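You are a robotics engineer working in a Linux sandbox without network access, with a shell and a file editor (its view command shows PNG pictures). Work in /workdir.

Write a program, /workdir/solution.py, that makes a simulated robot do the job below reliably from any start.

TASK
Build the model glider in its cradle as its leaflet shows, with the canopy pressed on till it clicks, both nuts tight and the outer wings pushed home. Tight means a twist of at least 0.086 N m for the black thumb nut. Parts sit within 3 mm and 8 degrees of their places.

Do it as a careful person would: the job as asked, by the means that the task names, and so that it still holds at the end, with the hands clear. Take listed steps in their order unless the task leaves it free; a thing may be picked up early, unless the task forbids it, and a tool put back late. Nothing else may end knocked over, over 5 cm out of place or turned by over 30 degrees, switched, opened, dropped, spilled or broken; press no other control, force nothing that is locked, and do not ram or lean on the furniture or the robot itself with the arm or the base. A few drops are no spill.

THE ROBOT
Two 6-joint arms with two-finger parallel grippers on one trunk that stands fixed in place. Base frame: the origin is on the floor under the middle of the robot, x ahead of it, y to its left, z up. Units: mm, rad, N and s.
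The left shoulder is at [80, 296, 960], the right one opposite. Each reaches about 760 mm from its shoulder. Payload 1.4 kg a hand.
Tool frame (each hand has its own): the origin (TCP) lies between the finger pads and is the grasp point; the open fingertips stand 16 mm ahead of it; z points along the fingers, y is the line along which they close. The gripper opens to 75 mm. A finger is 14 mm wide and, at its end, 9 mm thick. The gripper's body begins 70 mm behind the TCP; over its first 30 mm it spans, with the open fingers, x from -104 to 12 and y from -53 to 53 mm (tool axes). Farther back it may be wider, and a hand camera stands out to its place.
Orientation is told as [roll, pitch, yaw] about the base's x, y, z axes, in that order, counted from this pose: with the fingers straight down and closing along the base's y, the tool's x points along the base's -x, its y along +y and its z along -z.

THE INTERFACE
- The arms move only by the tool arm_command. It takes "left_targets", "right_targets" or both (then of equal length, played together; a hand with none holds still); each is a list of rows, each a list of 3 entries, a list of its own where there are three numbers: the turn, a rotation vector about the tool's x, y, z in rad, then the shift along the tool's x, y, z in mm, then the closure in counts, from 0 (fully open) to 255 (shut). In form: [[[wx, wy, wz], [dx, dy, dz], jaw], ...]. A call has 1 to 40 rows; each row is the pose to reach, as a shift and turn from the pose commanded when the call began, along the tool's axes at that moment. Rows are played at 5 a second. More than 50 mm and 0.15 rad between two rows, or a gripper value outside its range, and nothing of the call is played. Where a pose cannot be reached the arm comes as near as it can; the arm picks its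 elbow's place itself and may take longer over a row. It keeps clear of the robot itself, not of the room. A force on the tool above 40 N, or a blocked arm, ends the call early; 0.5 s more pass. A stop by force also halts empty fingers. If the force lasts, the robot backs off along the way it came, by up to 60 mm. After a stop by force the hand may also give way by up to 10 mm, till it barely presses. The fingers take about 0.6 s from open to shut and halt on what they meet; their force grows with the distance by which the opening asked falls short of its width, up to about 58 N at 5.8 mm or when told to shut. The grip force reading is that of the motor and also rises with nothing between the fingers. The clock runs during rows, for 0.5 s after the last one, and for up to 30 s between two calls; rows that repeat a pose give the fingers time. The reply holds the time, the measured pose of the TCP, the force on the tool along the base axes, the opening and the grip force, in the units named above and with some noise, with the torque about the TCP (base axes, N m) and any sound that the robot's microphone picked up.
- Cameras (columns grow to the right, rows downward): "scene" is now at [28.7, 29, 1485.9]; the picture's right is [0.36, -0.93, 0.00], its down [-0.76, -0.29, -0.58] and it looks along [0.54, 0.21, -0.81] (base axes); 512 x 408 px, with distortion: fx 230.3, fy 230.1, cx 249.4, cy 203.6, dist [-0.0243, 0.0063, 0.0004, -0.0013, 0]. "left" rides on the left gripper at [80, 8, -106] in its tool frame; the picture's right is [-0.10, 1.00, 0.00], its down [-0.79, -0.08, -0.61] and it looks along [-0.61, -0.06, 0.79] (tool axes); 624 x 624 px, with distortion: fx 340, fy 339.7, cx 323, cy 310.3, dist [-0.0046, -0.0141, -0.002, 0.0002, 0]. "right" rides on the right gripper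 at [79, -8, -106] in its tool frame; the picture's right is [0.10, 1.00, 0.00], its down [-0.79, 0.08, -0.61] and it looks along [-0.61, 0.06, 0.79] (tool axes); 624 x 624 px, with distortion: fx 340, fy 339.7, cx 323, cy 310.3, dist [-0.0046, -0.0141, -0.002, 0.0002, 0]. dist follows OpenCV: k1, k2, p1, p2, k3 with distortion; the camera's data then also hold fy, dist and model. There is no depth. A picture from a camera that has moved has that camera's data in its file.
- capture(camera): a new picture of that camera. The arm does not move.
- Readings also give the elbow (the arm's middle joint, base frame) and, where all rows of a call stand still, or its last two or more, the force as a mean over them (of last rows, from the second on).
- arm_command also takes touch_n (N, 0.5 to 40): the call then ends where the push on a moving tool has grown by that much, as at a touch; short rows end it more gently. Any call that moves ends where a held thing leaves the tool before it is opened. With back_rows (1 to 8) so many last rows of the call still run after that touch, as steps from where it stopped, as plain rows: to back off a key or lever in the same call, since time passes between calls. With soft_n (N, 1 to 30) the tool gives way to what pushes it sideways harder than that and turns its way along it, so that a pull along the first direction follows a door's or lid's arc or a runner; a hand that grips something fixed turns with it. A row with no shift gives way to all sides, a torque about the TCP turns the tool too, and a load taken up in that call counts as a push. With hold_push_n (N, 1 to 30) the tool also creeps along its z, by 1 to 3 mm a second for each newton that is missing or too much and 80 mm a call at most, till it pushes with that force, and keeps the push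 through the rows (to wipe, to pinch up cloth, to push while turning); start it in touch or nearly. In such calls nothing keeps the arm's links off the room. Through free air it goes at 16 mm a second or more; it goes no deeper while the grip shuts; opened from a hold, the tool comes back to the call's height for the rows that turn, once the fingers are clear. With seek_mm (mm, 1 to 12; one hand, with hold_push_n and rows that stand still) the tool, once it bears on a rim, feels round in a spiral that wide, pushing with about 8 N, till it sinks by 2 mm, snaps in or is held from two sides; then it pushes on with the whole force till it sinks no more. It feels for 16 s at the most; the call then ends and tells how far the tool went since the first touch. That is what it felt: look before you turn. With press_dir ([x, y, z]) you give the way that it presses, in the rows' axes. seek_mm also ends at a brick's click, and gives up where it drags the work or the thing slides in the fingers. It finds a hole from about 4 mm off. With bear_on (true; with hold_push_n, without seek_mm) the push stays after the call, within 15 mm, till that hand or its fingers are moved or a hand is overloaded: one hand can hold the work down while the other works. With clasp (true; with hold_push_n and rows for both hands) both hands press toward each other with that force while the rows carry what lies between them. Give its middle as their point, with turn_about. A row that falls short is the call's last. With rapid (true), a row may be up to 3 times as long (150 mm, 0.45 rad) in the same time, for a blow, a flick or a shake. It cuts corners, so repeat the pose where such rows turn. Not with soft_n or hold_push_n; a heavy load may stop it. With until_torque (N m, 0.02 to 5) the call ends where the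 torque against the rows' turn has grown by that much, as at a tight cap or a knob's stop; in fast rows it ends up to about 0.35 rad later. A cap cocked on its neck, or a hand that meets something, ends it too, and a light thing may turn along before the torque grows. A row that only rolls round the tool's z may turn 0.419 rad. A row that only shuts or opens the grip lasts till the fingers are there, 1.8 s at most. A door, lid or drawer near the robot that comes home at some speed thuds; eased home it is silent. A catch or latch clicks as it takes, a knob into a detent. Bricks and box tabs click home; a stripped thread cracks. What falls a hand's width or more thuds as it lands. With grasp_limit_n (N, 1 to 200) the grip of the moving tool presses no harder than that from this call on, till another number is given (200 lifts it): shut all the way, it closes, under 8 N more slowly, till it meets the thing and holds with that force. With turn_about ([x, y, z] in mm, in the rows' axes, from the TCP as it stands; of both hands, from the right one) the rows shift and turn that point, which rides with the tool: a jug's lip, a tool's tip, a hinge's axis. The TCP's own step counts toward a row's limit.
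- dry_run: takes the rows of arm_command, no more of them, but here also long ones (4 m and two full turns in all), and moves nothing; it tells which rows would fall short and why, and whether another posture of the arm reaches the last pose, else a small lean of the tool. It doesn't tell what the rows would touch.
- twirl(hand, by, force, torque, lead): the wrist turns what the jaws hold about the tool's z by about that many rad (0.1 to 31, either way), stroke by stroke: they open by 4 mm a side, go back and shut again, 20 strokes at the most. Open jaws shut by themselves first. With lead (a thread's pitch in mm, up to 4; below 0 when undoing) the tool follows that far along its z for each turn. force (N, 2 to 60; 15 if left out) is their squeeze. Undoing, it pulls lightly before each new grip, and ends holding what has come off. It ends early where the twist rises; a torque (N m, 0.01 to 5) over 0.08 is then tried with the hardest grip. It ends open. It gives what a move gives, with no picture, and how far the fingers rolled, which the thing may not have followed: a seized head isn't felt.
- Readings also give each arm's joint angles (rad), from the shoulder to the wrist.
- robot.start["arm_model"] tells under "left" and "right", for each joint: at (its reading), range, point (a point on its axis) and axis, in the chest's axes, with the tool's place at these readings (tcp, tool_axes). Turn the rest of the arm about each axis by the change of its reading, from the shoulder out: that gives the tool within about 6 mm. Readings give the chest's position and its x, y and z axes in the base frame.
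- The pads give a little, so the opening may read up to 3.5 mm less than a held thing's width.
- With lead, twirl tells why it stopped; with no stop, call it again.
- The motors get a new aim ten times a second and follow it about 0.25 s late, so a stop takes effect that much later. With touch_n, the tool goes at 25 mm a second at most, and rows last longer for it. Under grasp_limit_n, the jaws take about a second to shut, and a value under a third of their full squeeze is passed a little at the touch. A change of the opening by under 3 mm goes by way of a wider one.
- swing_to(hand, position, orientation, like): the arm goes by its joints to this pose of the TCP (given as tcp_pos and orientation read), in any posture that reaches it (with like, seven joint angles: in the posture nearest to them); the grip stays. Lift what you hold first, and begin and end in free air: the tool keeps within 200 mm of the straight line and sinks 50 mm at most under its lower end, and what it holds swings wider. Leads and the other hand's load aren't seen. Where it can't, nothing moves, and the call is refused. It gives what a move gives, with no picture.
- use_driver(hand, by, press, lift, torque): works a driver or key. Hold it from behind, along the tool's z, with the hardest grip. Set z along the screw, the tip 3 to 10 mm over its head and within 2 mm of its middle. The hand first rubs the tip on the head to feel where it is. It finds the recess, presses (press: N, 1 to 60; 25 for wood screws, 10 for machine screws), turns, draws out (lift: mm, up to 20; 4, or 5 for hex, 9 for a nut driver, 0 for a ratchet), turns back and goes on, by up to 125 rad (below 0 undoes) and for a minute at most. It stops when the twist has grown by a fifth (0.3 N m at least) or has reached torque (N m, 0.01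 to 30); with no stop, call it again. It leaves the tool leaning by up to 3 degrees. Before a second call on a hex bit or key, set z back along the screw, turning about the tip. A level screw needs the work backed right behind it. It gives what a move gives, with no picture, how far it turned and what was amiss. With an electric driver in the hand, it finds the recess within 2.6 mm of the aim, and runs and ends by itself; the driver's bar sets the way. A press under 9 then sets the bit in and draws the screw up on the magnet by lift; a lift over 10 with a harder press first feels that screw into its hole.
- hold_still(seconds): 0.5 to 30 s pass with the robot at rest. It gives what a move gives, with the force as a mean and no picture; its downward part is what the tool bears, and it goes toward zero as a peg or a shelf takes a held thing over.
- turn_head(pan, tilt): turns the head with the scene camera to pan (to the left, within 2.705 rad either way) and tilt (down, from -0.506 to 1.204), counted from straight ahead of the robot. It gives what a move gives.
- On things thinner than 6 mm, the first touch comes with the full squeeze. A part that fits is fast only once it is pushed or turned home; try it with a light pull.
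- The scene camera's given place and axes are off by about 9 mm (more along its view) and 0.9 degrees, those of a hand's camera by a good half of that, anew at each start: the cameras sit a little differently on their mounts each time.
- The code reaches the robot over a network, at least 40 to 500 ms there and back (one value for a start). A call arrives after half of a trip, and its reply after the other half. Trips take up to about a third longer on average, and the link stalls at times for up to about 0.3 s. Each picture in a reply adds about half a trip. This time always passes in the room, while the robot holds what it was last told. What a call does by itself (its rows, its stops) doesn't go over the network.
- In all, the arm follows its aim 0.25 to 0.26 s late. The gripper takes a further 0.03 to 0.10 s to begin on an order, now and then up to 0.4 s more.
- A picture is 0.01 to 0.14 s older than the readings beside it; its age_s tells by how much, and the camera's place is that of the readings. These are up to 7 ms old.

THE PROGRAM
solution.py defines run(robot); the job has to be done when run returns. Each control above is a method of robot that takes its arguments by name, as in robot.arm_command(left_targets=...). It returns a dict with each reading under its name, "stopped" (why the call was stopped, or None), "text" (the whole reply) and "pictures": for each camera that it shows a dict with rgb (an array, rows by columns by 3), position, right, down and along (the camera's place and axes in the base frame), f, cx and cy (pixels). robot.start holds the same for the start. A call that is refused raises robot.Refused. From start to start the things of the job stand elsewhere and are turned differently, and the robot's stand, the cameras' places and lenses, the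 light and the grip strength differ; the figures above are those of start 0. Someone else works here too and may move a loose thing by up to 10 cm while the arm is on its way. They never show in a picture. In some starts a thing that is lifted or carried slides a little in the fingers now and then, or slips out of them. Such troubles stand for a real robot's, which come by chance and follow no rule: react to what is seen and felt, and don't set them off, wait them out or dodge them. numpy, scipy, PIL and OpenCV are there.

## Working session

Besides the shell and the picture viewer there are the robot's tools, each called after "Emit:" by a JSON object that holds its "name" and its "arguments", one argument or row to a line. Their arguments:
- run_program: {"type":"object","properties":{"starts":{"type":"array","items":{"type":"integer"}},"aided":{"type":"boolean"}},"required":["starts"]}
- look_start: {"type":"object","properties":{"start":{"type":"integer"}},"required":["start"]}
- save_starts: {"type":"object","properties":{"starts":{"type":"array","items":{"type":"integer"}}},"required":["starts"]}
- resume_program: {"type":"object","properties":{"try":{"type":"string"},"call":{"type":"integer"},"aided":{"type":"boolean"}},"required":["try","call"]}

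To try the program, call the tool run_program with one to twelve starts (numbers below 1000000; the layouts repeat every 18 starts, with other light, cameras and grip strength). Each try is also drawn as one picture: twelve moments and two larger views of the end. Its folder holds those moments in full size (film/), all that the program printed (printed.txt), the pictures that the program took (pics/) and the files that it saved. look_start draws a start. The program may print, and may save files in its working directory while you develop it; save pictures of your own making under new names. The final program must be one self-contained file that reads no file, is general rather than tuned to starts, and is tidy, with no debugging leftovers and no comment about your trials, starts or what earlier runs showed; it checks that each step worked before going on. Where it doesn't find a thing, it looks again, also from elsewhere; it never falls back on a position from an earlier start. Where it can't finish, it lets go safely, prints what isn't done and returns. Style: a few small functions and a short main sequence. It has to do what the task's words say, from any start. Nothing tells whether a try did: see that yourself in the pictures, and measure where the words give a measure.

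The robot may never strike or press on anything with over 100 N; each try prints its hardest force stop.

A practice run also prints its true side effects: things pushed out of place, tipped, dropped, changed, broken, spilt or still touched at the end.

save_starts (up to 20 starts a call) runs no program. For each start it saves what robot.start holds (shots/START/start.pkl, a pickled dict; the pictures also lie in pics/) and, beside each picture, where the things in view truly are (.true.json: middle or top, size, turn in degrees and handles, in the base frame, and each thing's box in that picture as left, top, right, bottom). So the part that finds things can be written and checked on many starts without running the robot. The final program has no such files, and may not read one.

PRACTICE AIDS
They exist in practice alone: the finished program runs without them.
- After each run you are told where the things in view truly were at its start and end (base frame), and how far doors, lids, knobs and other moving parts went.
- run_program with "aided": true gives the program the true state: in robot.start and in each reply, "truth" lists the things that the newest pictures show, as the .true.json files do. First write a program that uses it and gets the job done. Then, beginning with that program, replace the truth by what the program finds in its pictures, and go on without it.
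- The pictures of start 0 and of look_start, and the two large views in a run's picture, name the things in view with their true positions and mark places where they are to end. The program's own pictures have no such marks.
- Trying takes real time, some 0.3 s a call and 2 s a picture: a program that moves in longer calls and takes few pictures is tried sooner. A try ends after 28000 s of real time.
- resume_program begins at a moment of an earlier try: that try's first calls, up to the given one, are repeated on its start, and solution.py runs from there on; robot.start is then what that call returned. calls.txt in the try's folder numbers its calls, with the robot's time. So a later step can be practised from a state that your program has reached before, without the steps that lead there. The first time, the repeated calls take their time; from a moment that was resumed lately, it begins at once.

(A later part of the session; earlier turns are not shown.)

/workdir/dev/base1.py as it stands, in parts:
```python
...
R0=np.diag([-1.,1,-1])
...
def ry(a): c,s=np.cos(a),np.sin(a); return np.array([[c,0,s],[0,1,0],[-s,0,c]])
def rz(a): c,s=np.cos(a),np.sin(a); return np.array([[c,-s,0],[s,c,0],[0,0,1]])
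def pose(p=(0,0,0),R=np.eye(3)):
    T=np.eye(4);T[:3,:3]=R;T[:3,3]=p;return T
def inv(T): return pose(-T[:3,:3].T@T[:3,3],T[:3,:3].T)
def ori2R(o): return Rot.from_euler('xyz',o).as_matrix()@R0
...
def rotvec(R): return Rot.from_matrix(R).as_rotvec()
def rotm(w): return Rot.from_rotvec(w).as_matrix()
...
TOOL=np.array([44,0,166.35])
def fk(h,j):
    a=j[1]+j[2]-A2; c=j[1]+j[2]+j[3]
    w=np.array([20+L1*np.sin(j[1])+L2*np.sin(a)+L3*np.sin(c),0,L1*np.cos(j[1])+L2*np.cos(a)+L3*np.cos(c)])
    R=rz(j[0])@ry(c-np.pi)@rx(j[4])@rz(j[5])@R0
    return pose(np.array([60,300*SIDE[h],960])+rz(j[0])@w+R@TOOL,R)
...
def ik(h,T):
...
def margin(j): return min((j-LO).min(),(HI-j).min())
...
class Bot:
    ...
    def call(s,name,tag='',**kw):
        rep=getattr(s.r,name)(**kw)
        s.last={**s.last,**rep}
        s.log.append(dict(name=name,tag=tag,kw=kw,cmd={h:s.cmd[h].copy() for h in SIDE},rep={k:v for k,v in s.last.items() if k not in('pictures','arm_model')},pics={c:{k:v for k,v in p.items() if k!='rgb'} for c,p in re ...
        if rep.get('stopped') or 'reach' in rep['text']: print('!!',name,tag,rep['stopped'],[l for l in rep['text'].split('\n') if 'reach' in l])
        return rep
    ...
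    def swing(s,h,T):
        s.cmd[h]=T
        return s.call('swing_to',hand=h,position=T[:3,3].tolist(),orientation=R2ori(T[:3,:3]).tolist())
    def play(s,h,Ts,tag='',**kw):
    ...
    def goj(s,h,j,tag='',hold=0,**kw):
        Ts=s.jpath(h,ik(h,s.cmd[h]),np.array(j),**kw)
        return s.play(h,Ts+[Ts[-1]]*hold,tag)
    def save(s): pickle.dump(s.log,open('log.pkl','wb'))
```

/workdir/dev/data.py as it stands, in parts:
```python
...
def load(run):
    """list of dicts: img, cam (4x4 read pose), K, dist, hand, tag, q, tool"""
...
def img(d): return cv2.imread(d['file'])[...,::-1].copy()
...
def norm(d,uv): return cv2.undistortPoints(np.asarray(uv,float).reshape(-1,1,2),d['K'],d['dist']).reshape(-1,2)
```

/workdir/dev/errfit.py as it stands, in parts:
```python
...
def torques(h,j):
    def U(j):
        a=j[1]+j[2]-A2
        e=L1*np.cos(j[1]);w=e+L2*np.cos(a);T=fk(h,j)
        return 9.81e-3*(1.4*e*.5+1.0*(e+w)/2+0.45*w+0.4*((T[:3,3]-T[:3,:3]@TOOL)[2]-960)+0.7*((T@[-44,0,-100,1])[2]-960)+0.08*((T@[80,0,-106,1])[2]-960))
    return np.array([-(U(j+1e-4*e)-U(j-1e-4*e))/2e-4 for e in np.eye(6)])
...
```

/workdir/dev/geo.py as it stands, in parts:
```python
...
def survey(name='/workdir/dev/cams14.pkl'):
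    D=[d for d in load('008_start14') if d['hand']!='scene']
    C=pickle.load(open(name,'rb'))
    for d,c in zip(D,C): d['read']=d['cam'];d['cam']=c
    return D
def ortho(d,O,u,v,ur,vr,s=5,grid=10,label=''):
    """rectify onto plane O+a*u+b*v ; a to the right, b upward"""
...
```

```bash
cd /workdir/dev; cat > /tmp/exp.py <<'E'
def run(robot):
    b=Bot(robot)
    R=rz(0.9)@ry(-1.45)@R0
    TR=pose([290,-130,1060],R)
    b.swing('left',pose([380,330,1000],ry(-0.9)@R0))
    b.swing('right',TR)
    for jaw in (0,64,128,192,255,0):
        b.jaw['left']=jaw; b.play('left',[b.cmd['left']]*5); b.call('capture','own%d'%jaw,camera='left')
    P=[385,0,930]
    for k,(yaw,jaw) in enumerate([(0.9,0),(0.2,128),(-0.67,128),(-1.4,128),(-2.24,255),(-2.24,128),(-2.24,0)]):
        T=pose(P,rz(yaw)@R0); j=ik('left',T)
        if k==0: b.goj('left',ik('left',pose([400,150,930],rz(yaw)@R0)))
        b.jaw['left']=jaw; b.goj('left',j,hold=4); b.call('capture','side%d'%k,camera='right'); b.call('capture','sideown%d'%k,camera='left')
    b.save()
E
cat base1.py /tmp/exp.py > /workdir/solution.py; python - <<'E'
import sys; sys.path.insert(0,'/workdir/dev')
from kin import *
P=[385,0,930]
for k,(yaw,jaw) in enumerate([(0.9,0),(0.2,128),(-0.67,128),(-1.4,128),(-2.24,255),(-2.24,128),(-2.24,0)]):
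    T=pose(P,rz(yaw)@R0); j=ik('left',T); print(k,np.round(j,2),margin(j),np.round(T[:3,3]-T[:3,:3]@TOOL))
TR=pose([290,-130,1060],rz(0.9)@ry(-1.45)@R0)
print(ik('right',TR),TR@[80,0,-106,1],TR[:3,3]-TR[:3,:3]@TOOL)
for t in (0.9,1.1,1.3):
  for p in ([290,-130,1000],[300,-150,980],[320,-160,1000]):
    TR=pose(p,rz(0.9)@ry(-t)@R0)
    c=TR@pose([80,0,-106]);v=(inv(c)@[385,0,930,1])[:3]
    print(t,p,np.round(ik('right',TR),2),np.round(c[:3,3]),np.round(np.degrees(np.arctan2(-v[0],v[2]))),np.linalg.norm(v))
E
```

```text
0 [-0.65  0.7   1.09  1.36 -0.    1.55] 0.17525565553367728 [ 412.   34. 1096.]
1 [-0.67  0.86  0.8   1.48 -0.    0.87] 0.053750269777919746 [ 428.    9. 1096.]
2 [-0.74  1.01  0.51  1.61 -0.    0.07] -0.07887422444605718 [ 419.  -27. 1096.]
3 [-0.8   0.93  0.68  1.54 -0.   -0.6 ] -0.0014609312104314487 [ 392.  -43. 1096.]
4 [-0.84  0.73  1.03  1.38 -0.   -1.4 ] 0.15180509987814395 [ 358.  -35. 1096.]
5 [-0.84  0.73  1.03  1.38 -0.   -1.4 ] 0.15180509987814395 [ 358.  -35. 1096.]
6 [-0.84  0.73  1.03  1.38 -0.   -1.4 ] 0.15180509987814395 [ 358.  -35. 1096.]
[ 0.3303247  -0.90213374  2.67098686 -0.0548906   0.56501484  0.07703057] [ 218.59703136 -219.97903769  993.35625427    1.        ] [ 190.64454541 -255.20359256 1123.72500729]
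0.9 [290, -130, 1000] [ 0.49 -0.56  2.36  0.48  0.31  0.26] [ 207. -234. 1003.] 24.0 302.7064592812463
0.9 [300, -150, 980] [ 0.38 -0.55  2.43  0.43  0.4   0.35] [ 217. -254.  983.] 28.0 308.88756558512875
0.9 [320, -160, 1000] [ 0.29 -0.47  2.31  0.51  0.46  0.41] [ 237. -264. 1003.] 25.0 311.15813829448723
1.1 [290, -130, 1000] [ 0.43 -0.7   2.55  0.24  0.41  0.22] [ 209. -232.  977.] 18.0 295.4390162814212
1.1 [300, -150, 980] [ 0.3  -0.68  2.62  0.18  0.53  0.3 ] [ 219. -252.  957.] 22.0 303.45382708861183
1.1 [320, -160, 1000] [ 0.22 -0.6   2.5   0.25  0.6   0.35] [ 239. -262.  977.] 18.0 304.06074518296936
1.3 [290, -130, 1000] [ 0.37 -0.82  2.75 -0.05  0.51  0.15] [ 213. -227.  951.] 11.0 285.2883895810714
1.3 [300, -150, 980] [ 0.22 -0.77  2.81 -0.13  0.65  0.21] [ 223. -247.  931.] 15.0 295.0823875322262
1.3 [320, -160, 1000] [ 0.14 -0.68  2.7  -0.08  0.73  0.25] [ 243. -257.  951.] 11.0 294.0886728425743
```

```bash
cd /workdir/dev; sed -i 's/ry(-1.45)/ry(-1.15)/; s/\[290,-130,1060\]/[275,-150,970]/; s/P=\[385,0,930\]/P=[372,0,880]/; s/\[400,150,930\]/[400,150,900]/' /tmp/exp.py; cat base1.py /tmp/exp.py > /workdir/solution.py; python - <<'E'
import sys; sys.path.insert(0,'/workdir/dev')
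from kin import *
P=[372,0,880]
for k,(yaw,jaw) in enumerate([(0.9,0),(0.2,128),(-0.67,128),(-1.4,128),(-2.24,255),(-2.24,128),(-2.24,0)]):
    T=pose(P,rz(yaw)@R0); j=ik('left',T); print(k,round(margin(j),2),end='; ')
print(margin(ik('right',pose([275,-150,970],rz(0.9)@ry(-1.15)@R0))),margin(ik('left',pose([400,150,900],rz(.9)@R0))))
E
```

```text
0 0.39; 1 0.3; 2 0.23; 3 0.27; 4 0.37; 5 0.37; 6 0.37; 0.30544686272949484 0.4264612354447901
```

Emit:
{"name": "run_program", "arguments": {
  "starts": [14]
}}

```text
start 14: the program ran to its end; ended at 39 s after 36 calls; force stops 0; side effects: none; picture: runs/009_start14/film.png
truly, at the start (base frame, mm): white fuselage middle [434.0, -367.0, 783.0], turned -85.0 degrees; brass nose weight middle [412.0, -18.0, 752.0], turned 35.0 degrees; yellow flight battery middle [278.0, 230.0, 752.0], turned 5.0 degrees; white wing centre middle [380.0, -193.0, 763.0], turned -105.0 degrees; orange tailplane middle [464.0, -216.0, 761.0], turned -105.0 degrees; grey motor pod middle [410.0, 271.0, 769.0], turned 176.0 degrees; blue fin middle [496.0, 38.0, 782.0], turned -84.0 degrees; red outer wing middle [257.0, -231.0, 763.0], turned -86.0 degrees; green outer wing middle [263.0, 89.0, 763.0], turned -81.0 degrees; blue canopy middle [359.0, 57.0, 751.0], turned -16.0 degrees; black thumb nut middle [357.0, 161.0, 745.0], turned -165.0 degrees; black thumb nut middle [546.0, 84.0, 745.0], turned 158.0 degrees; red wing's holder middle [257.0, -219.0, 749.0], turned -86.0 degrees; tailplane holder middle [423.0, -205.0, 749.0], turned -105.0 degrees; wing jig middle [339.0, 530.0, 763.0], turned -90.0 degrees; fuselage holder middle [440.0, -367.0, 756.0], turned -85.0 degrees
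truly, at the end (base frame, mm): white fuselage middle [434.0, -367.0, 783.0], turned -85.0 degrees; brass nose weight middle [412.0, -18.0, 752.0], turned 35.0 degrees; yellow flight battery middle [278.0, 230.0, 752.0], turned 5.0 degrees; white wing centre middle [380.0, -193.0, 763.0], turned -105.0 degrees; orange tailplane middle [464.0, -216.0, 761.0], turned -105.0 degrees; grey motor pod middle [410.0, 271.0, 769.0], turned 176.0 degrees; blue fin middle [496.0, 38.0, 782.0], turned -84.0 degrees; red outer wing middle [257.0, -231.0, 763.0], turned -86.0 degrees; green outer wing middle [263.0, 89.0, 763.0], turned -81.0 degrees; blue canopy middle [359.0, 57.0, 751.0], turned -16.0 degrees; black thumb nut middle [357.0, 161.0, 745.0], turned -165.0 degrees; fin holder middle [483.0, 77.0, 750.0], turned -84.0 degrees; green wing's holder middle [264.0, 77.0, 749.0], turned -81.0 degrees; red wing's holder middle [257.0, -219.0, 749.0], turned -86.0 degrees; tailplane holder middle [423.0, -205.0, 749.0], turned -105.0 degrees; glider leaflet middle [684.0, -10.0, 873.0], turned -90.0 degrees
```

```bash
cd /workdir/dev; python - <<'E'
from geo import *
D=load('009_start14')
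print([(i,d['tag'],d['rep']['left_width']) for i,d in enumerate(D)])
save([img(D[i])[::-1,::-1] for i in (0,1,2,3,4,19)],'/tmp/m1.png',3)
save([img(d)[::-1,::-1][200:,100:524] for d in D if d['hand']=='right'],'/tmp/m2.png',4)
E
```

```text
[(0, 'own0', 75.0), (1, 'own64', 56.0), (2, 'own128', 37.0), (3, 'own192', 19.0), (4, 'own255', 0.0), (5, 'own0', 75.1), (6, 'side0', 75.1), (7, 'sideown0', 75.1), (8, 'side1', 37.0), (9, 'sideown1', 37.0), (10, 'side2', 37.0), (11, 'sideown2', 37.0), (12, 'side3', 37.0), (13, 'sideown3', 37.0), (14, 'side4', 0.0), (15, 'sideown4', 0.0), (16, 'side5', 37.1), (17, 'sideown5', 37.1), (18, 'side6', 75.0), (19, 'sideown6', 75.0)]
```

View /tmp/m1.png

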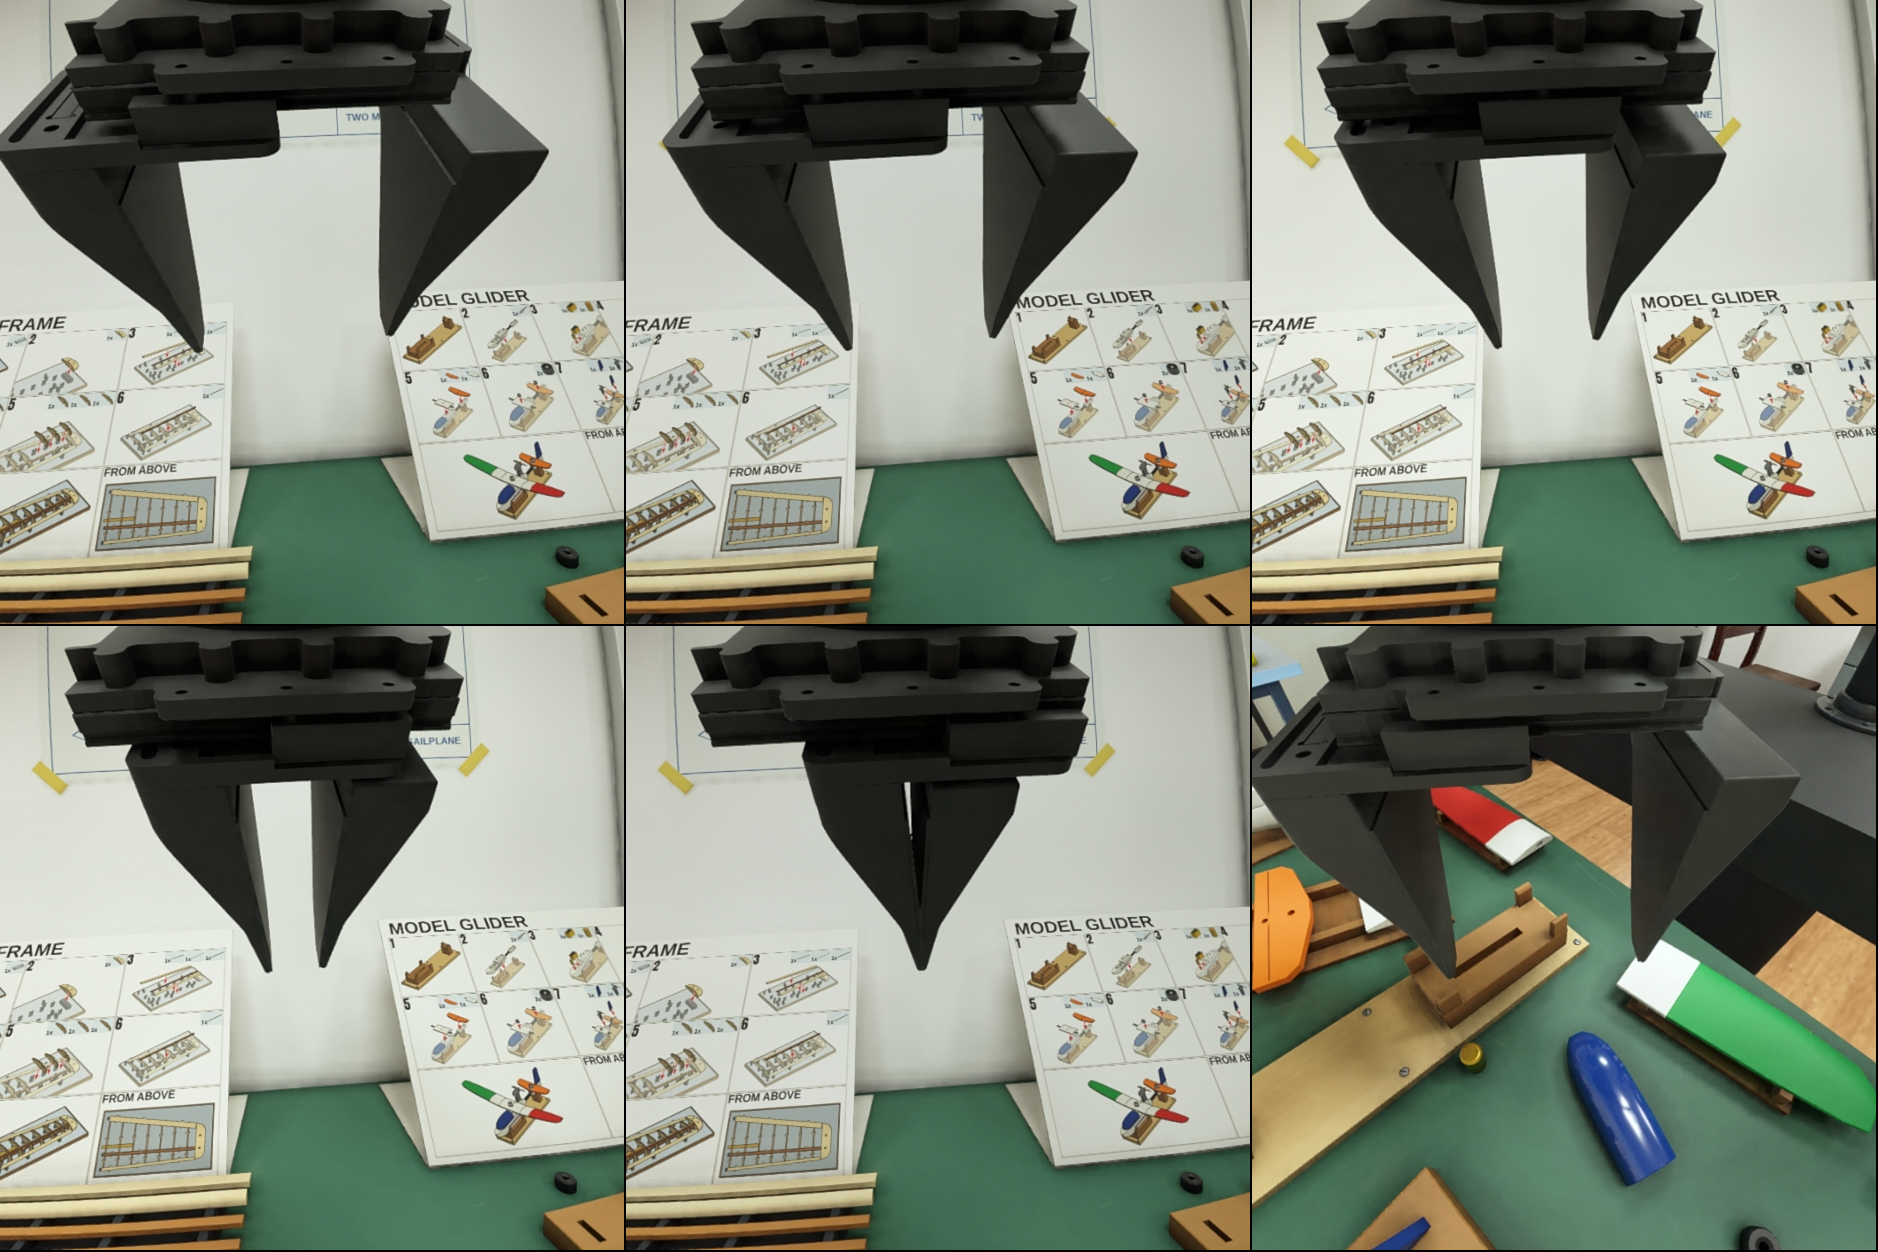

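View /tmp/m2.png

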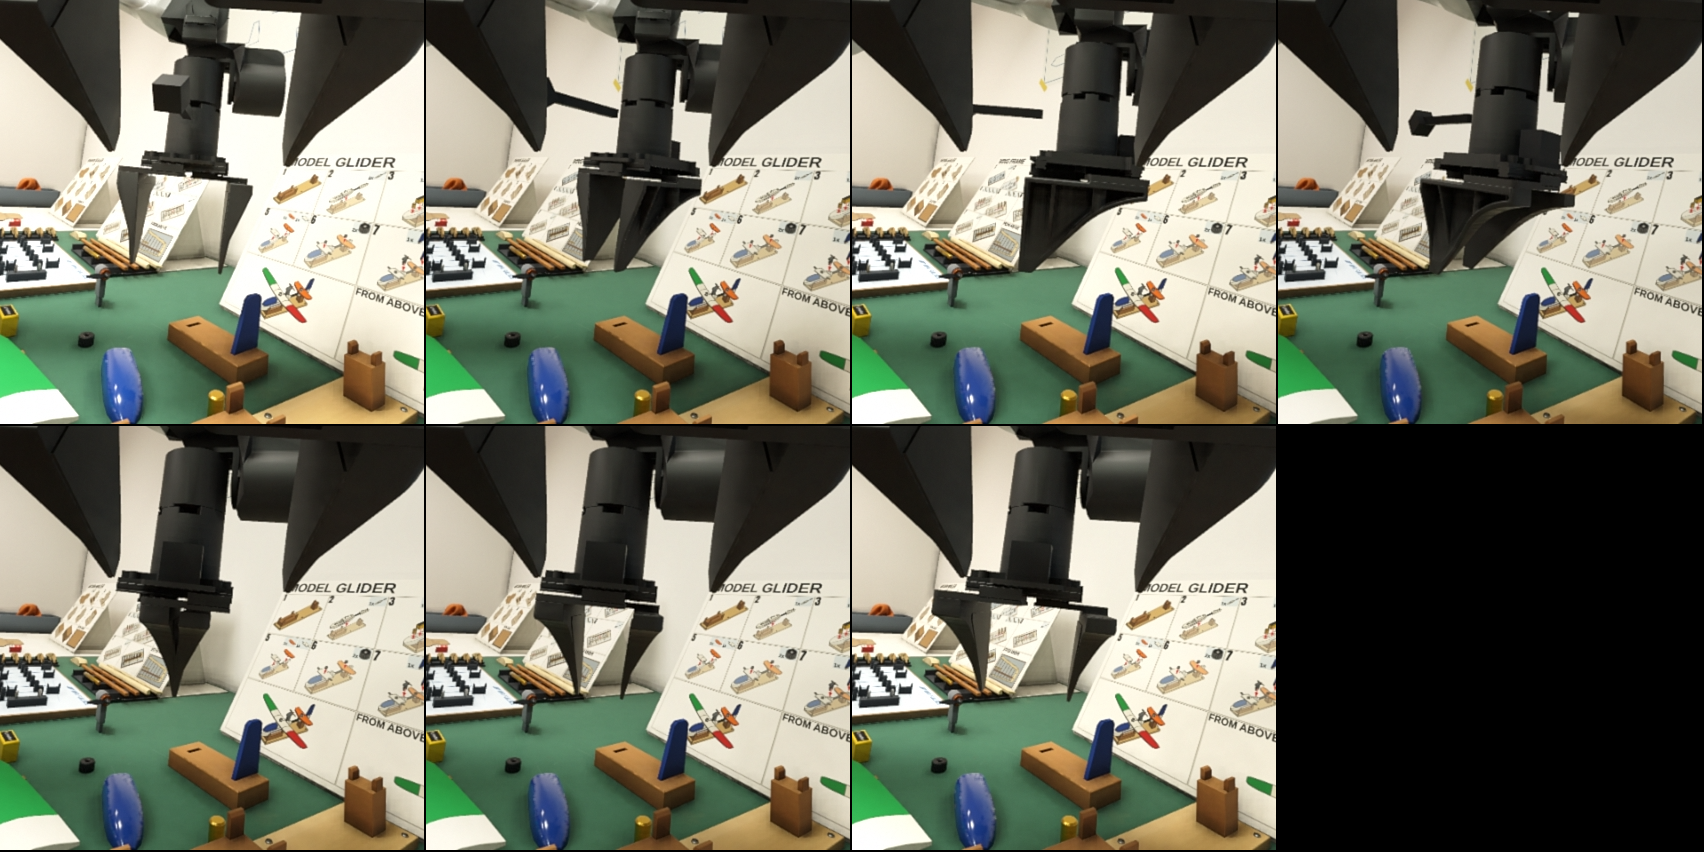

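```bash
cd /workdir/dev; cat > cal14.py <<'E'
import sys; sys.path.insert(0,'/workdir/dev')
from geo import *
from errfit import torques
from scipy.optimize import least_squares
def model(x,h,j,mount,tool=False):
    p=x[6+(h=='left')*12:]; tau=torques(h,j)
    j=j+p[6:12]*1e-3+1e-3*(x[30:36]*tau+x[36:42]*np.tanh(tau/0.05))
    T=fk(h,j)
    return T if tool else T@mount@pose(p[:3],rotm(p[3:6]*1e-3))
if __name__=='__main__':
    D=survey();B=pickle.load(open('/workdir/dev/ba_008_start14.pkl','rb'))
    for k,d in enumerate(D): d['cnt']=B['cnt'][k];d['j']=ik(d['hand'],d['tool']);d['mount']=inv(d['tool'])@d['read']
    def err(x,G):
        W=pose(x[:3]*[1,1,0.01],rz(x[5]*1e-3));o=[]
        for d in G:
            T=W@model(x,d['hand'],d['j'],d['mount']);o.append(np.r_[T[:3,3]-d['cam'][:3,3],d['tool'][:3,:3].T@rotvec(T[:3,:3]@d['cam'][:3,:3].T)*200])
        return np.array(o)
    G=[d for d in D if d['cnt']>30]
    r=least_squares(lambda x:np.r_[err(x,G).ravel(),x*0.03],np.zeros(42),loss='soft_l1',max_nfev=20)
    e=err(r.x,D);print(r.x.reshape(-1,6));print(np.median(np.abs(e),0))
    for k,v in enumerate(e):
        if np.abs(v).max()>2: print(k,D[k]['tag'],D[k]['cnt'],v)
    pickle.dump(r.x,open('/workdir/dev/cal14.pkl','wb'))
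E
python cal14.py
```

```text
[[  7.34   0.02 -31.4   -0.     0.     9.5 ]
 [ -3.02   4.03  -8.37   3.23  13.4  -12.63]
 [-20.24  -3.08   1.34  29.33  23.47  12.39]
 [ -4.13  -2.85   3.07   5.39   9.25  -6.21]
 [ -9.39  -3.3    1.     6.45   4.48  11.9 ]
 [ -0.     0.76   1.06   6.82  -3.57  -0.99]
 [ -0.    -6.45   2.32   2.1    2.     3.11]]
[0.48 0.44 0.58 0.38 0.42 0.43]
21 tail 20 [-0.39  0.63 -2.61  1.65 -1.55  0.14]
36 red 48 [-0.27  0.61  0.22  0.29 -0.88 -2.32]
37 cradle 377 [-0.01  0.3   2.55 -1.    0.5   0.91]
42 block 277 [ 0.26 -0.15  2.99 -1.61  0.32  0.37]
44 block 25 [ 0.75 -0.41  2.02  1.04 -2.3  -0.32]
58 cradle 303 [-0.23 -0.19  2.33  0.5   0.61 -0.9 ]
68 fin 98 [-1.47 -0.01 -2.08  1.55 -0.37  0.3 ]
74 canopy 289 [-0.59 -0.23  2.25  0.81  0.98  0.59]
79 green 126 [-0.78 -0.2   2.45  0.81  0.69  1.23]
82 nut 2 [-1.23 -5.89 -7.52 -0.13 -2.61 -7.39]
```

```bash
cd /workdir/dev; cat > /tmp/g1.py <<'E'
import sys; sys.path.insert(0,'/workdir/dev')
from cal14 import *
x=pickle.load(open('/workdir/dev/cal14.pkl','rb'))
D=load('009_start14')
for d in D:
    h=d['hand'];rep=d['rep'];TL=model(x,'left',ik('left',pose(rep['left_tcp_pos'],ori2R(rep['left_orientation']))),None,True)
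    d['cam']=inv(TL)@model(x,h,ik(h,d['tool']),inv(d['tool'])@d['cam'])
pickle.dump(D,open('/workdir/dev/grip.pkl','wb'))
print(D[0]['cam'],D[10]['cam'][:3,3],D[6]['cam'][:3,3],D[14]['cam'][:3,3])
def br(i): return (255*(i/255.)**0.6).astype('u1')
ims=[br(ortho(D[10],(0,-18.5*np.sign(-D[10]['cam'][1,3]),0),(1,0,0),(0,0,-1),(-130,130),(-30,260),s=2.5)),br(ortho(D[6],(0,0,0),(0,1,0),(0,0,-1),(-100,100),(-30,260),s=2.5)),br(ortho(D[16],(-44,0,0),(0,1,0),(0,0,-1),(-100,100),(-30,260),s=2.5))]
save(ims,'/tmp/m1.png',3)
ims=[br(ortho(D[0],(0,s*37.5,0),(1,0,0),(0,0,-1),(-70,25),(-25,80),s=7)) for s in (1,-1)]
save(ims,'/tmp/m2.png',2)
E
python /tmp/g1.py
```

```text
[[  -0.09   -0.79   -0.61   80.63]
 [   1.     -0.07   -0.05    3.66]
 [  -0.     -0.61    0.79 -102.87]
 [   0.      0.      0.      1.  ]] [ -26.55 -322.45  -59.3 ] [321.99 -30.06 -58.11] [-322.86   24.26  -64.62]
```

View /tmp/m1.png

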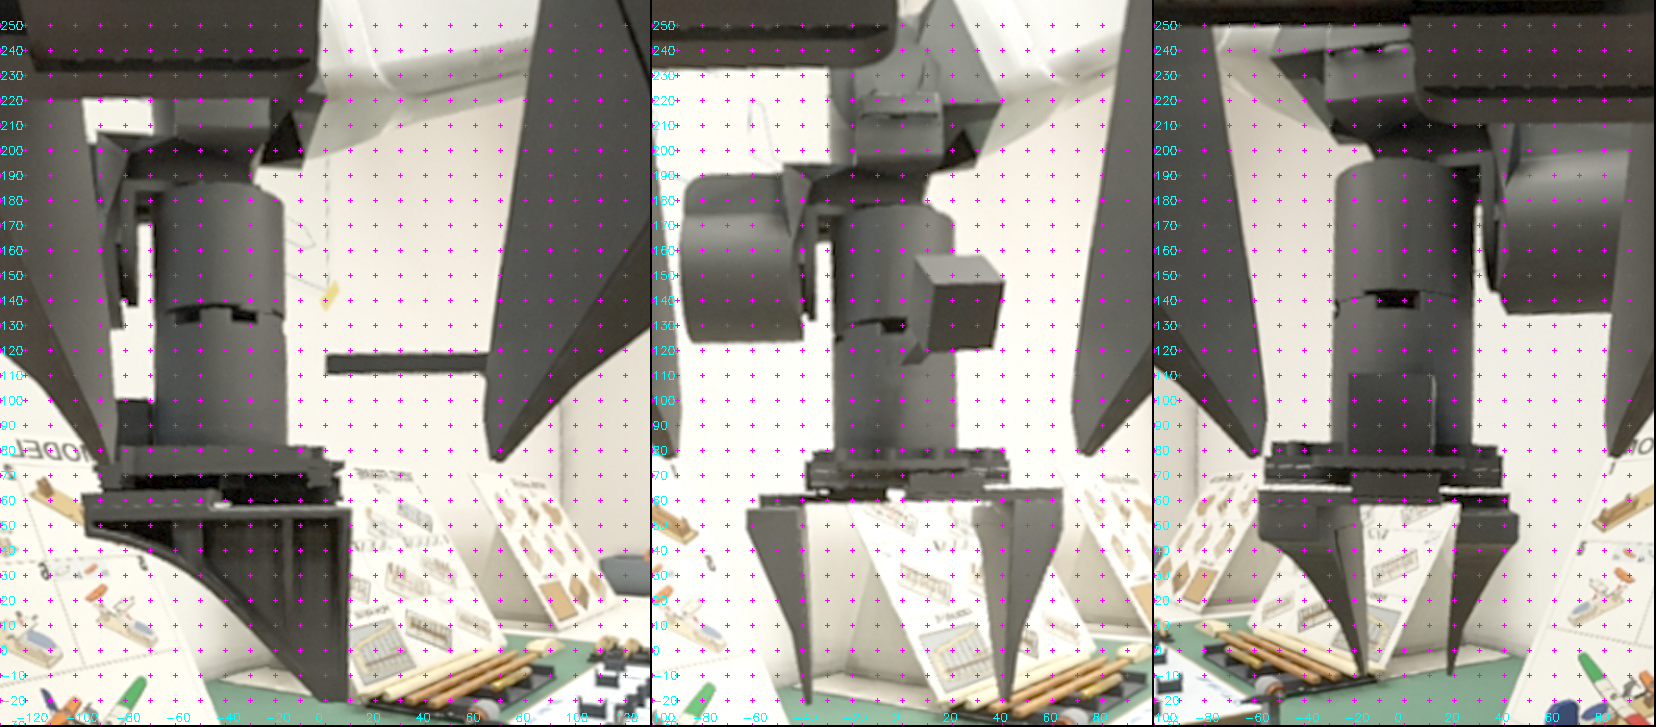

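View /tmp/m2.png

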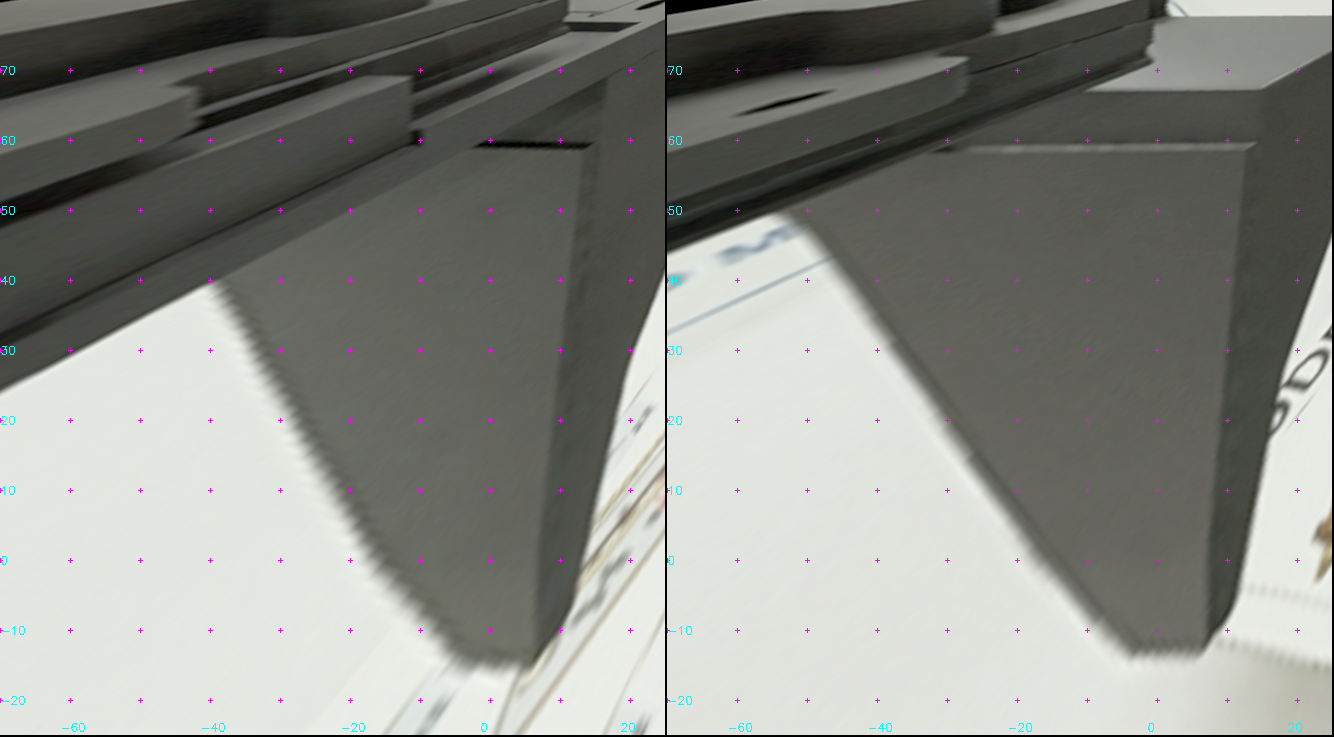

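```bash
cd /workdir/dev
cat > /tmp/h1.py <<'E'
import sys; sys.path.insert(0,'/workdir/dev')
from geo import *
import json
for t in json.load(open('/workdir/shots/14/pics/000_scene.true.json'))['things']: print(t['name'],t['centre'],t['size'],t['yaw'])
D=survey();T=pickle.load(open('/workdir/dev/poses14.pkl','rb'))
save([img(D[i])[::-1,::-1][250:] for i in (24,25,26,29,30,31,33,34,35,75,76,77)],'/tmp/m1.png',3)
E
python /tmp/h1.py
```

```text
white fuselage [434.0, -367.0, 783.0] [36.0, 349.0, 73.0] -85.0
brass nose weight [412.0, -18.0, 752.0] [14.0, 14.0, 24.0] 35.0
yellow flight battery [278.0, 230.0, 752.0] [18.0, 40.0, 24.0] 5.0
white wing centre [380.0, -193.0, 763.0] [141.0, 56.0, 10.0] -105.0
orange tailplane [464.0, -216.0, 761.0] [132.0, 42.0, 6.0] -105.0
grey motor pod [410.0, 271.0, 769.0] [60.0, 51.0, 58.0] 176.0
blue fin [496.0, 38.0, 782.0] [6.0, 42.0, 67.0] -84.0
red outer wing [257.0, -231.0, 763.0] [170.0, 56.0, 10.0] -86.0
green outer wing [263.0, 89.0, 763.0] [170.0, 56.0, 10.0] -81.0
blue canopy [359.0, 57.0, 751.0] [34.0, 92.0, 22.0] -16.0
black thumb nut [357.0, 161.0, 745.0] [18.0, 17.0, 11.0] -165.0
black thumb nut [546.0, 84.0, 745.0] [18.0, 17.0, 11.0] 158.0
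red wing's holder [257.0, -219.0, 749.0] [120.0, 60.0, 18.0] -86.0
tailplane holder [423.0, -205.0, 749.0] [100.0, 170.0, 18.0] -105.0
wing jig [339.0, 530.0, 763.0] [374.0, 192.0, 47.0] -90.0
fuselage holder [440.0, -367.0, 756.0] [52.0, 250.0, 32.0] -85.0
```

View /tmp/m1.png

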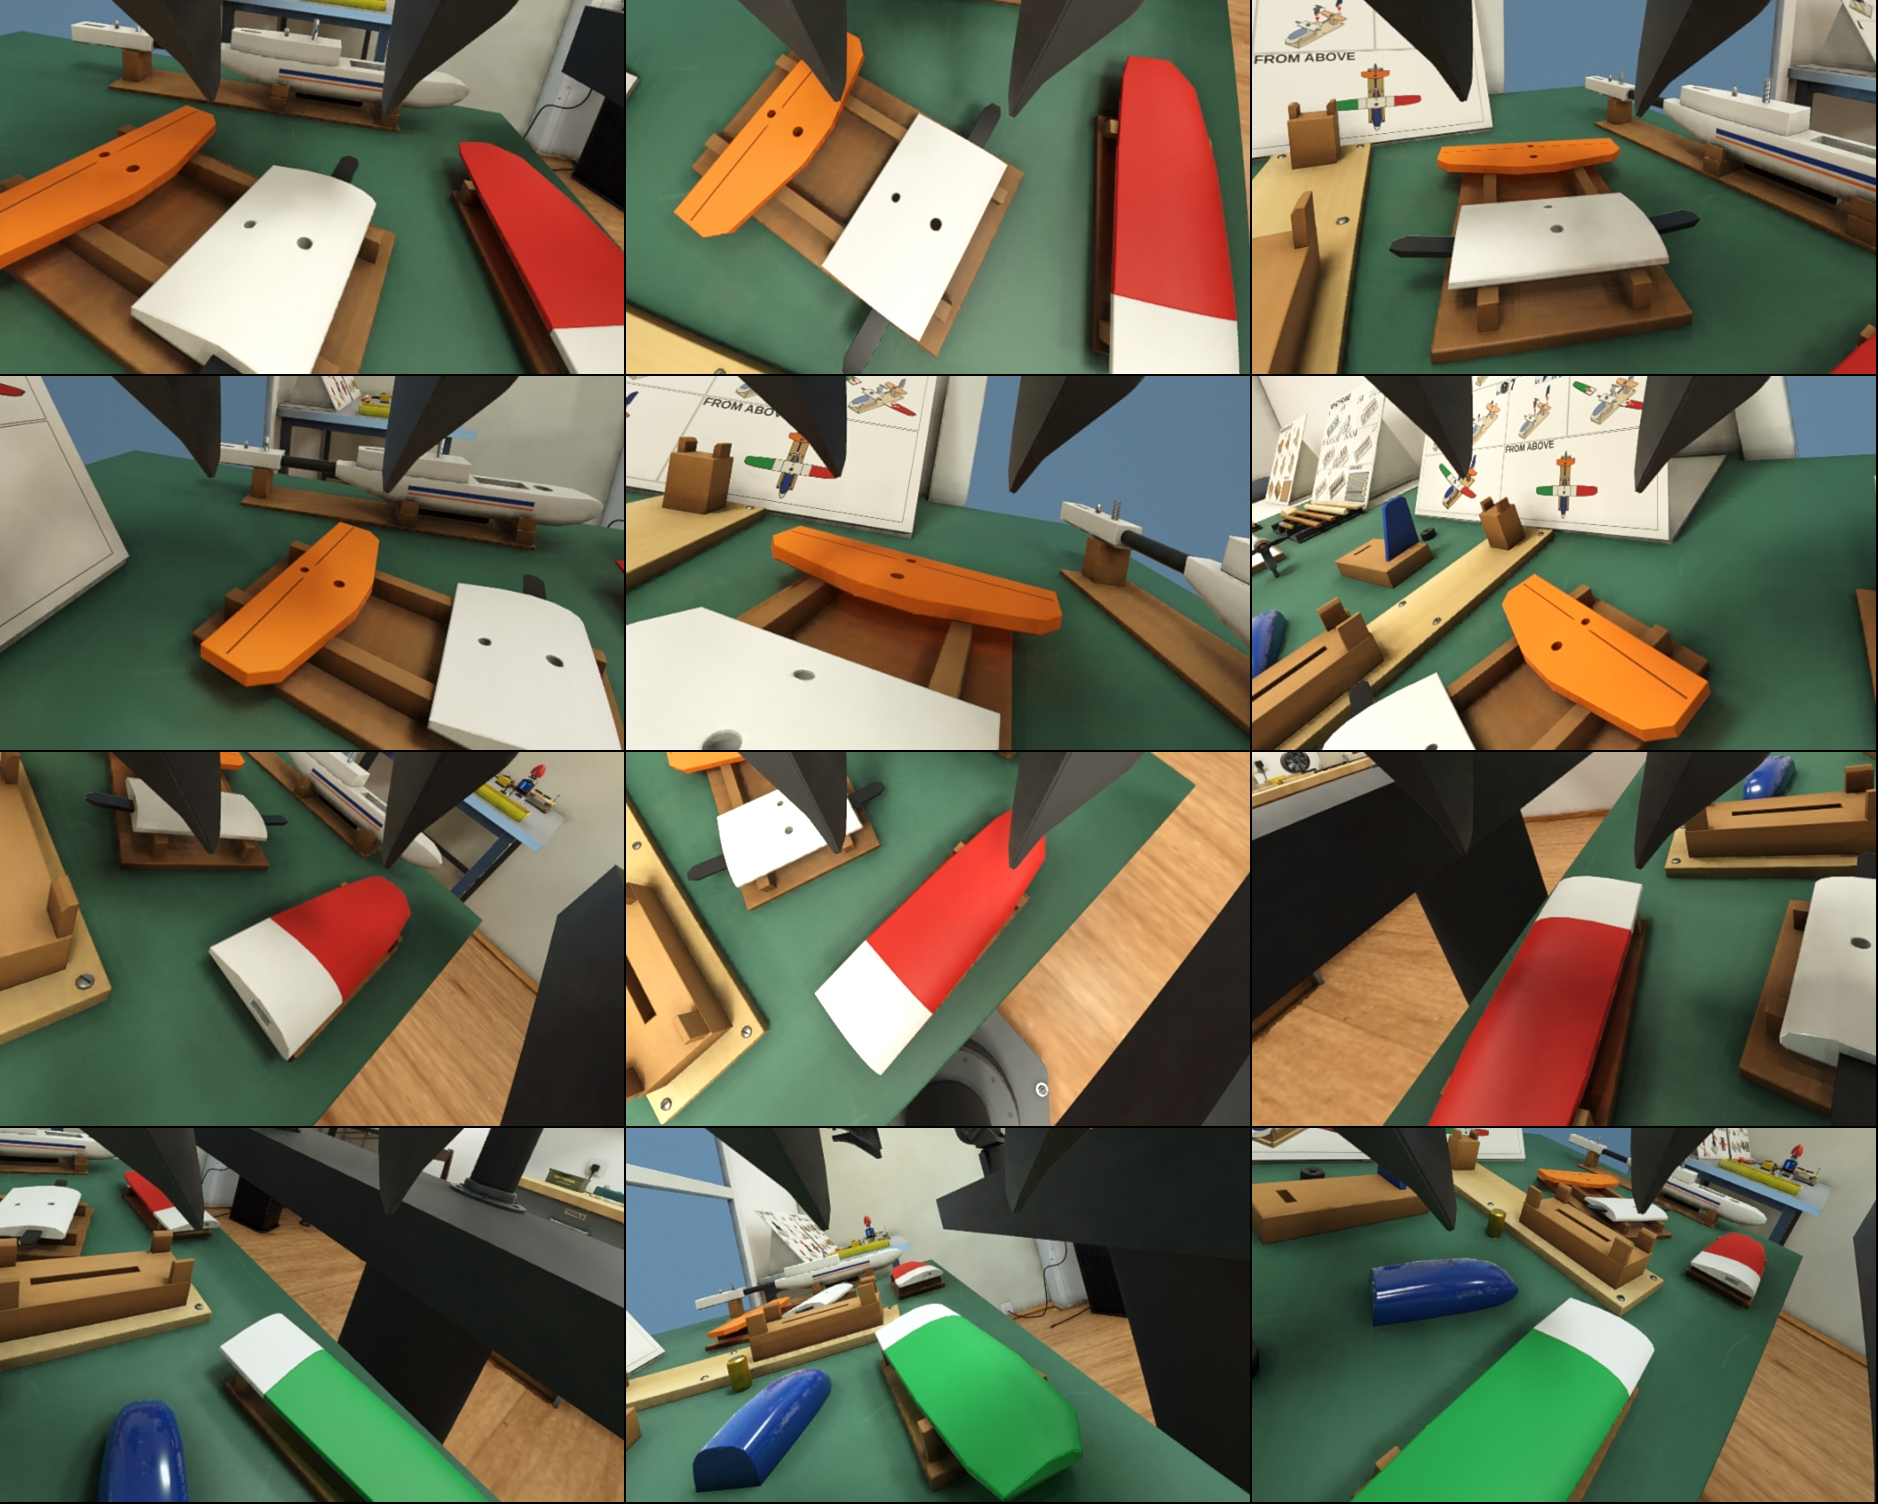

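```bash
cd /workdir/dev; cat > /tmp/c1.py <<'E'
import sys; sys.path.insert(0,'/workdir/dev')
from geo import *
import pickle
ims=[]
for s in range(18):
    st=pickle.load(open(f'/workdir/shots/{s}/start.pkl','rb'))
    o=[]
    for c,p in st['pictures'].items():
        im=p['rgb'];hsv=cv2.cvtColor(im.astype('f4')/255,cv2.COLOR_RGB2HSV)
        m=(hsv[...,0]>110)&(hsv[...,0]<185)&(hsv[...,1]>.2)&(hsv[...,1]<.65)&(hsv[...,2]>.12)
        o.append(f"{c[0]} {np.median(im[m],0)} {np.median(hsv[m],0)}")
        if c!='scene': ims.append(cv2.resize(im[::-1,::-1],(312,312),interpolation=cv2.INTER_AREA))
    print(s,*o)
print(st.keys(),p.keys())
save(ims[:30],'/tmp/m1.png',6)
E
python /tmp/c1.py
```

```text
0 s [ 67. 101.  84.] [147.14   0.33   0.4 ] r [ 94. 133. 109.] [142.7    0.29   0.52] l [ 92. 137. 113.] [147.91   0.32   0.54]
1 s [64. 94. 74.] [140.     0.33   0.37] r [ 89. 129. 103.] [138.18   0.31   0.51] l [ 98. 142. 112.] [140.43   0.3    0.56]
2 s [ 68. 110.  89.] [150.     0.38   0.43] r [102. 150. 124.] [148.5    0.32   0.59] l [ 74. 116.  92.] [145.26   0.35   0.45]
3 s [ 68. 110.  87.] [148.64   0.39   0.43] r [ 93. 138. 108.] [141.82   0.34   0.54] l [ 85. 123.  94.] [133.17   0.3    0.48]
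4 s [ 71. 103.  79.] [134.55   0.31   0.4 ] r [ 97. 134. 106.] [134.55   0.28   0.53] l [105. 148. 117.] [137.73   0.29   0.58]
5 s [ 85. 123.  98.] [142.33   0.31   0.48] r [106. 151. 122.] [140.82   0.3    0.59] l [103. 152. 123.] [144.55   0.31   0.6 ]
6 s [ 78. 116.  94.] [145.95   0.33   0.45] r [ 74. 110.  90.] [145.5    0.32   0.43] l [101. 153. 126.] [150.     0.34   0.6 ]
7 s [ 68. 106.  83.] [143.18   0.36   0.42] r [102. 148. 120.] [142.64   0.31   0.58] l [ 81. 121.  93.] [138.     0.32   0.47]
8 s [ 81. 123.  99.] [146.84   0.34   0.48] r [104. 152. 126.] [147.06   0.31   0.6 ] l [ 87. 129. 102.] [141.08   0.32   0.51]
9 s [ 80. 113.  87.] [133.33   0.3    0.44] r [111. 151. 119.] [130.77   0.26   0.59] l [ 84. 135. 110.] [151.36   0.38   0.53]
10 s [67. 96. 74.] [133.33   0.3    0.38] r [ 95. 131. 100.] [126.32   0.27   0.51] l [ 94. 138. 111.] [143.48   0.31   0.54]
11 s [62. 97. 77.] [145.5    0.37   0.38] r [ 76. 115.  96.] [150.     0.34   0.45] l [ 77. 121.  98.] [149.3    0.36   0.47]
12 s [60. 95. 76.] [148.33   0.37   0.37] r [ 96. 140. 114.] [145.71   0.32   0.55] l [ 65. 103.  83.] [147.69   0.36   0.4 ]
13 s [ 67. 103.  81.] [143.23   0.35   0.4 ] r [ 87. 126. 102.] [144.     0.32   0.49] l [100. 146. 116.] [142.5    0.31   0.57]
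14 s [ 70. 106.  82.] [140.     0.34   0.42] r [ 84. 121.  94.] [136.22   0.31   0.47] l [ 78. 122.  96.] [144.     0.36   0.48]
15 s [ 69. 100.  74.] [130.59   0.31   0.39] r [ 73. 104.  82.] [137.84   0.3    0.41] l [ 83. 123.  94.] [136.36   0.33   0.48]
16 s [ 72. 107.  88.] [147.91   0.33   0.42] r [ 76. 112.  94.] [150.86   0.33   0.44] l [ 98. 138. 112.] [142.7    0.3    0.54]
17 s [ 70. 105.  84.] [144.     0.32   0.41] r [ 99. 144. 124.] [153.19   0.32   0.56] l [102. 153. 129.] [152.31   0.34   0.6 ]
dict_keys(['stopped', 'text', 'time', 'left_tcp_pos', 'left_orientation', 'left_wrist_force', 'left_ft_torque', 'left_width', 'left_grasp_force', 'left_joint angles', 'left_elbow', 'right_tcp_pos', 'right_orientation', 'right_wrist_force', 'right_ft_torque', 'right_width', 'right_grasp_force', 'right_joint angles', 'right_elbow', 'chest position', 'chest axes', 'head pan, tilt', 'pictures', 'arm_model']) dict_keys(['position', 'right', 'down', 'along', 'f', 'cx', 'cy', 'fy', 'dist', 'model', 'age_s', 'rgb'])
```

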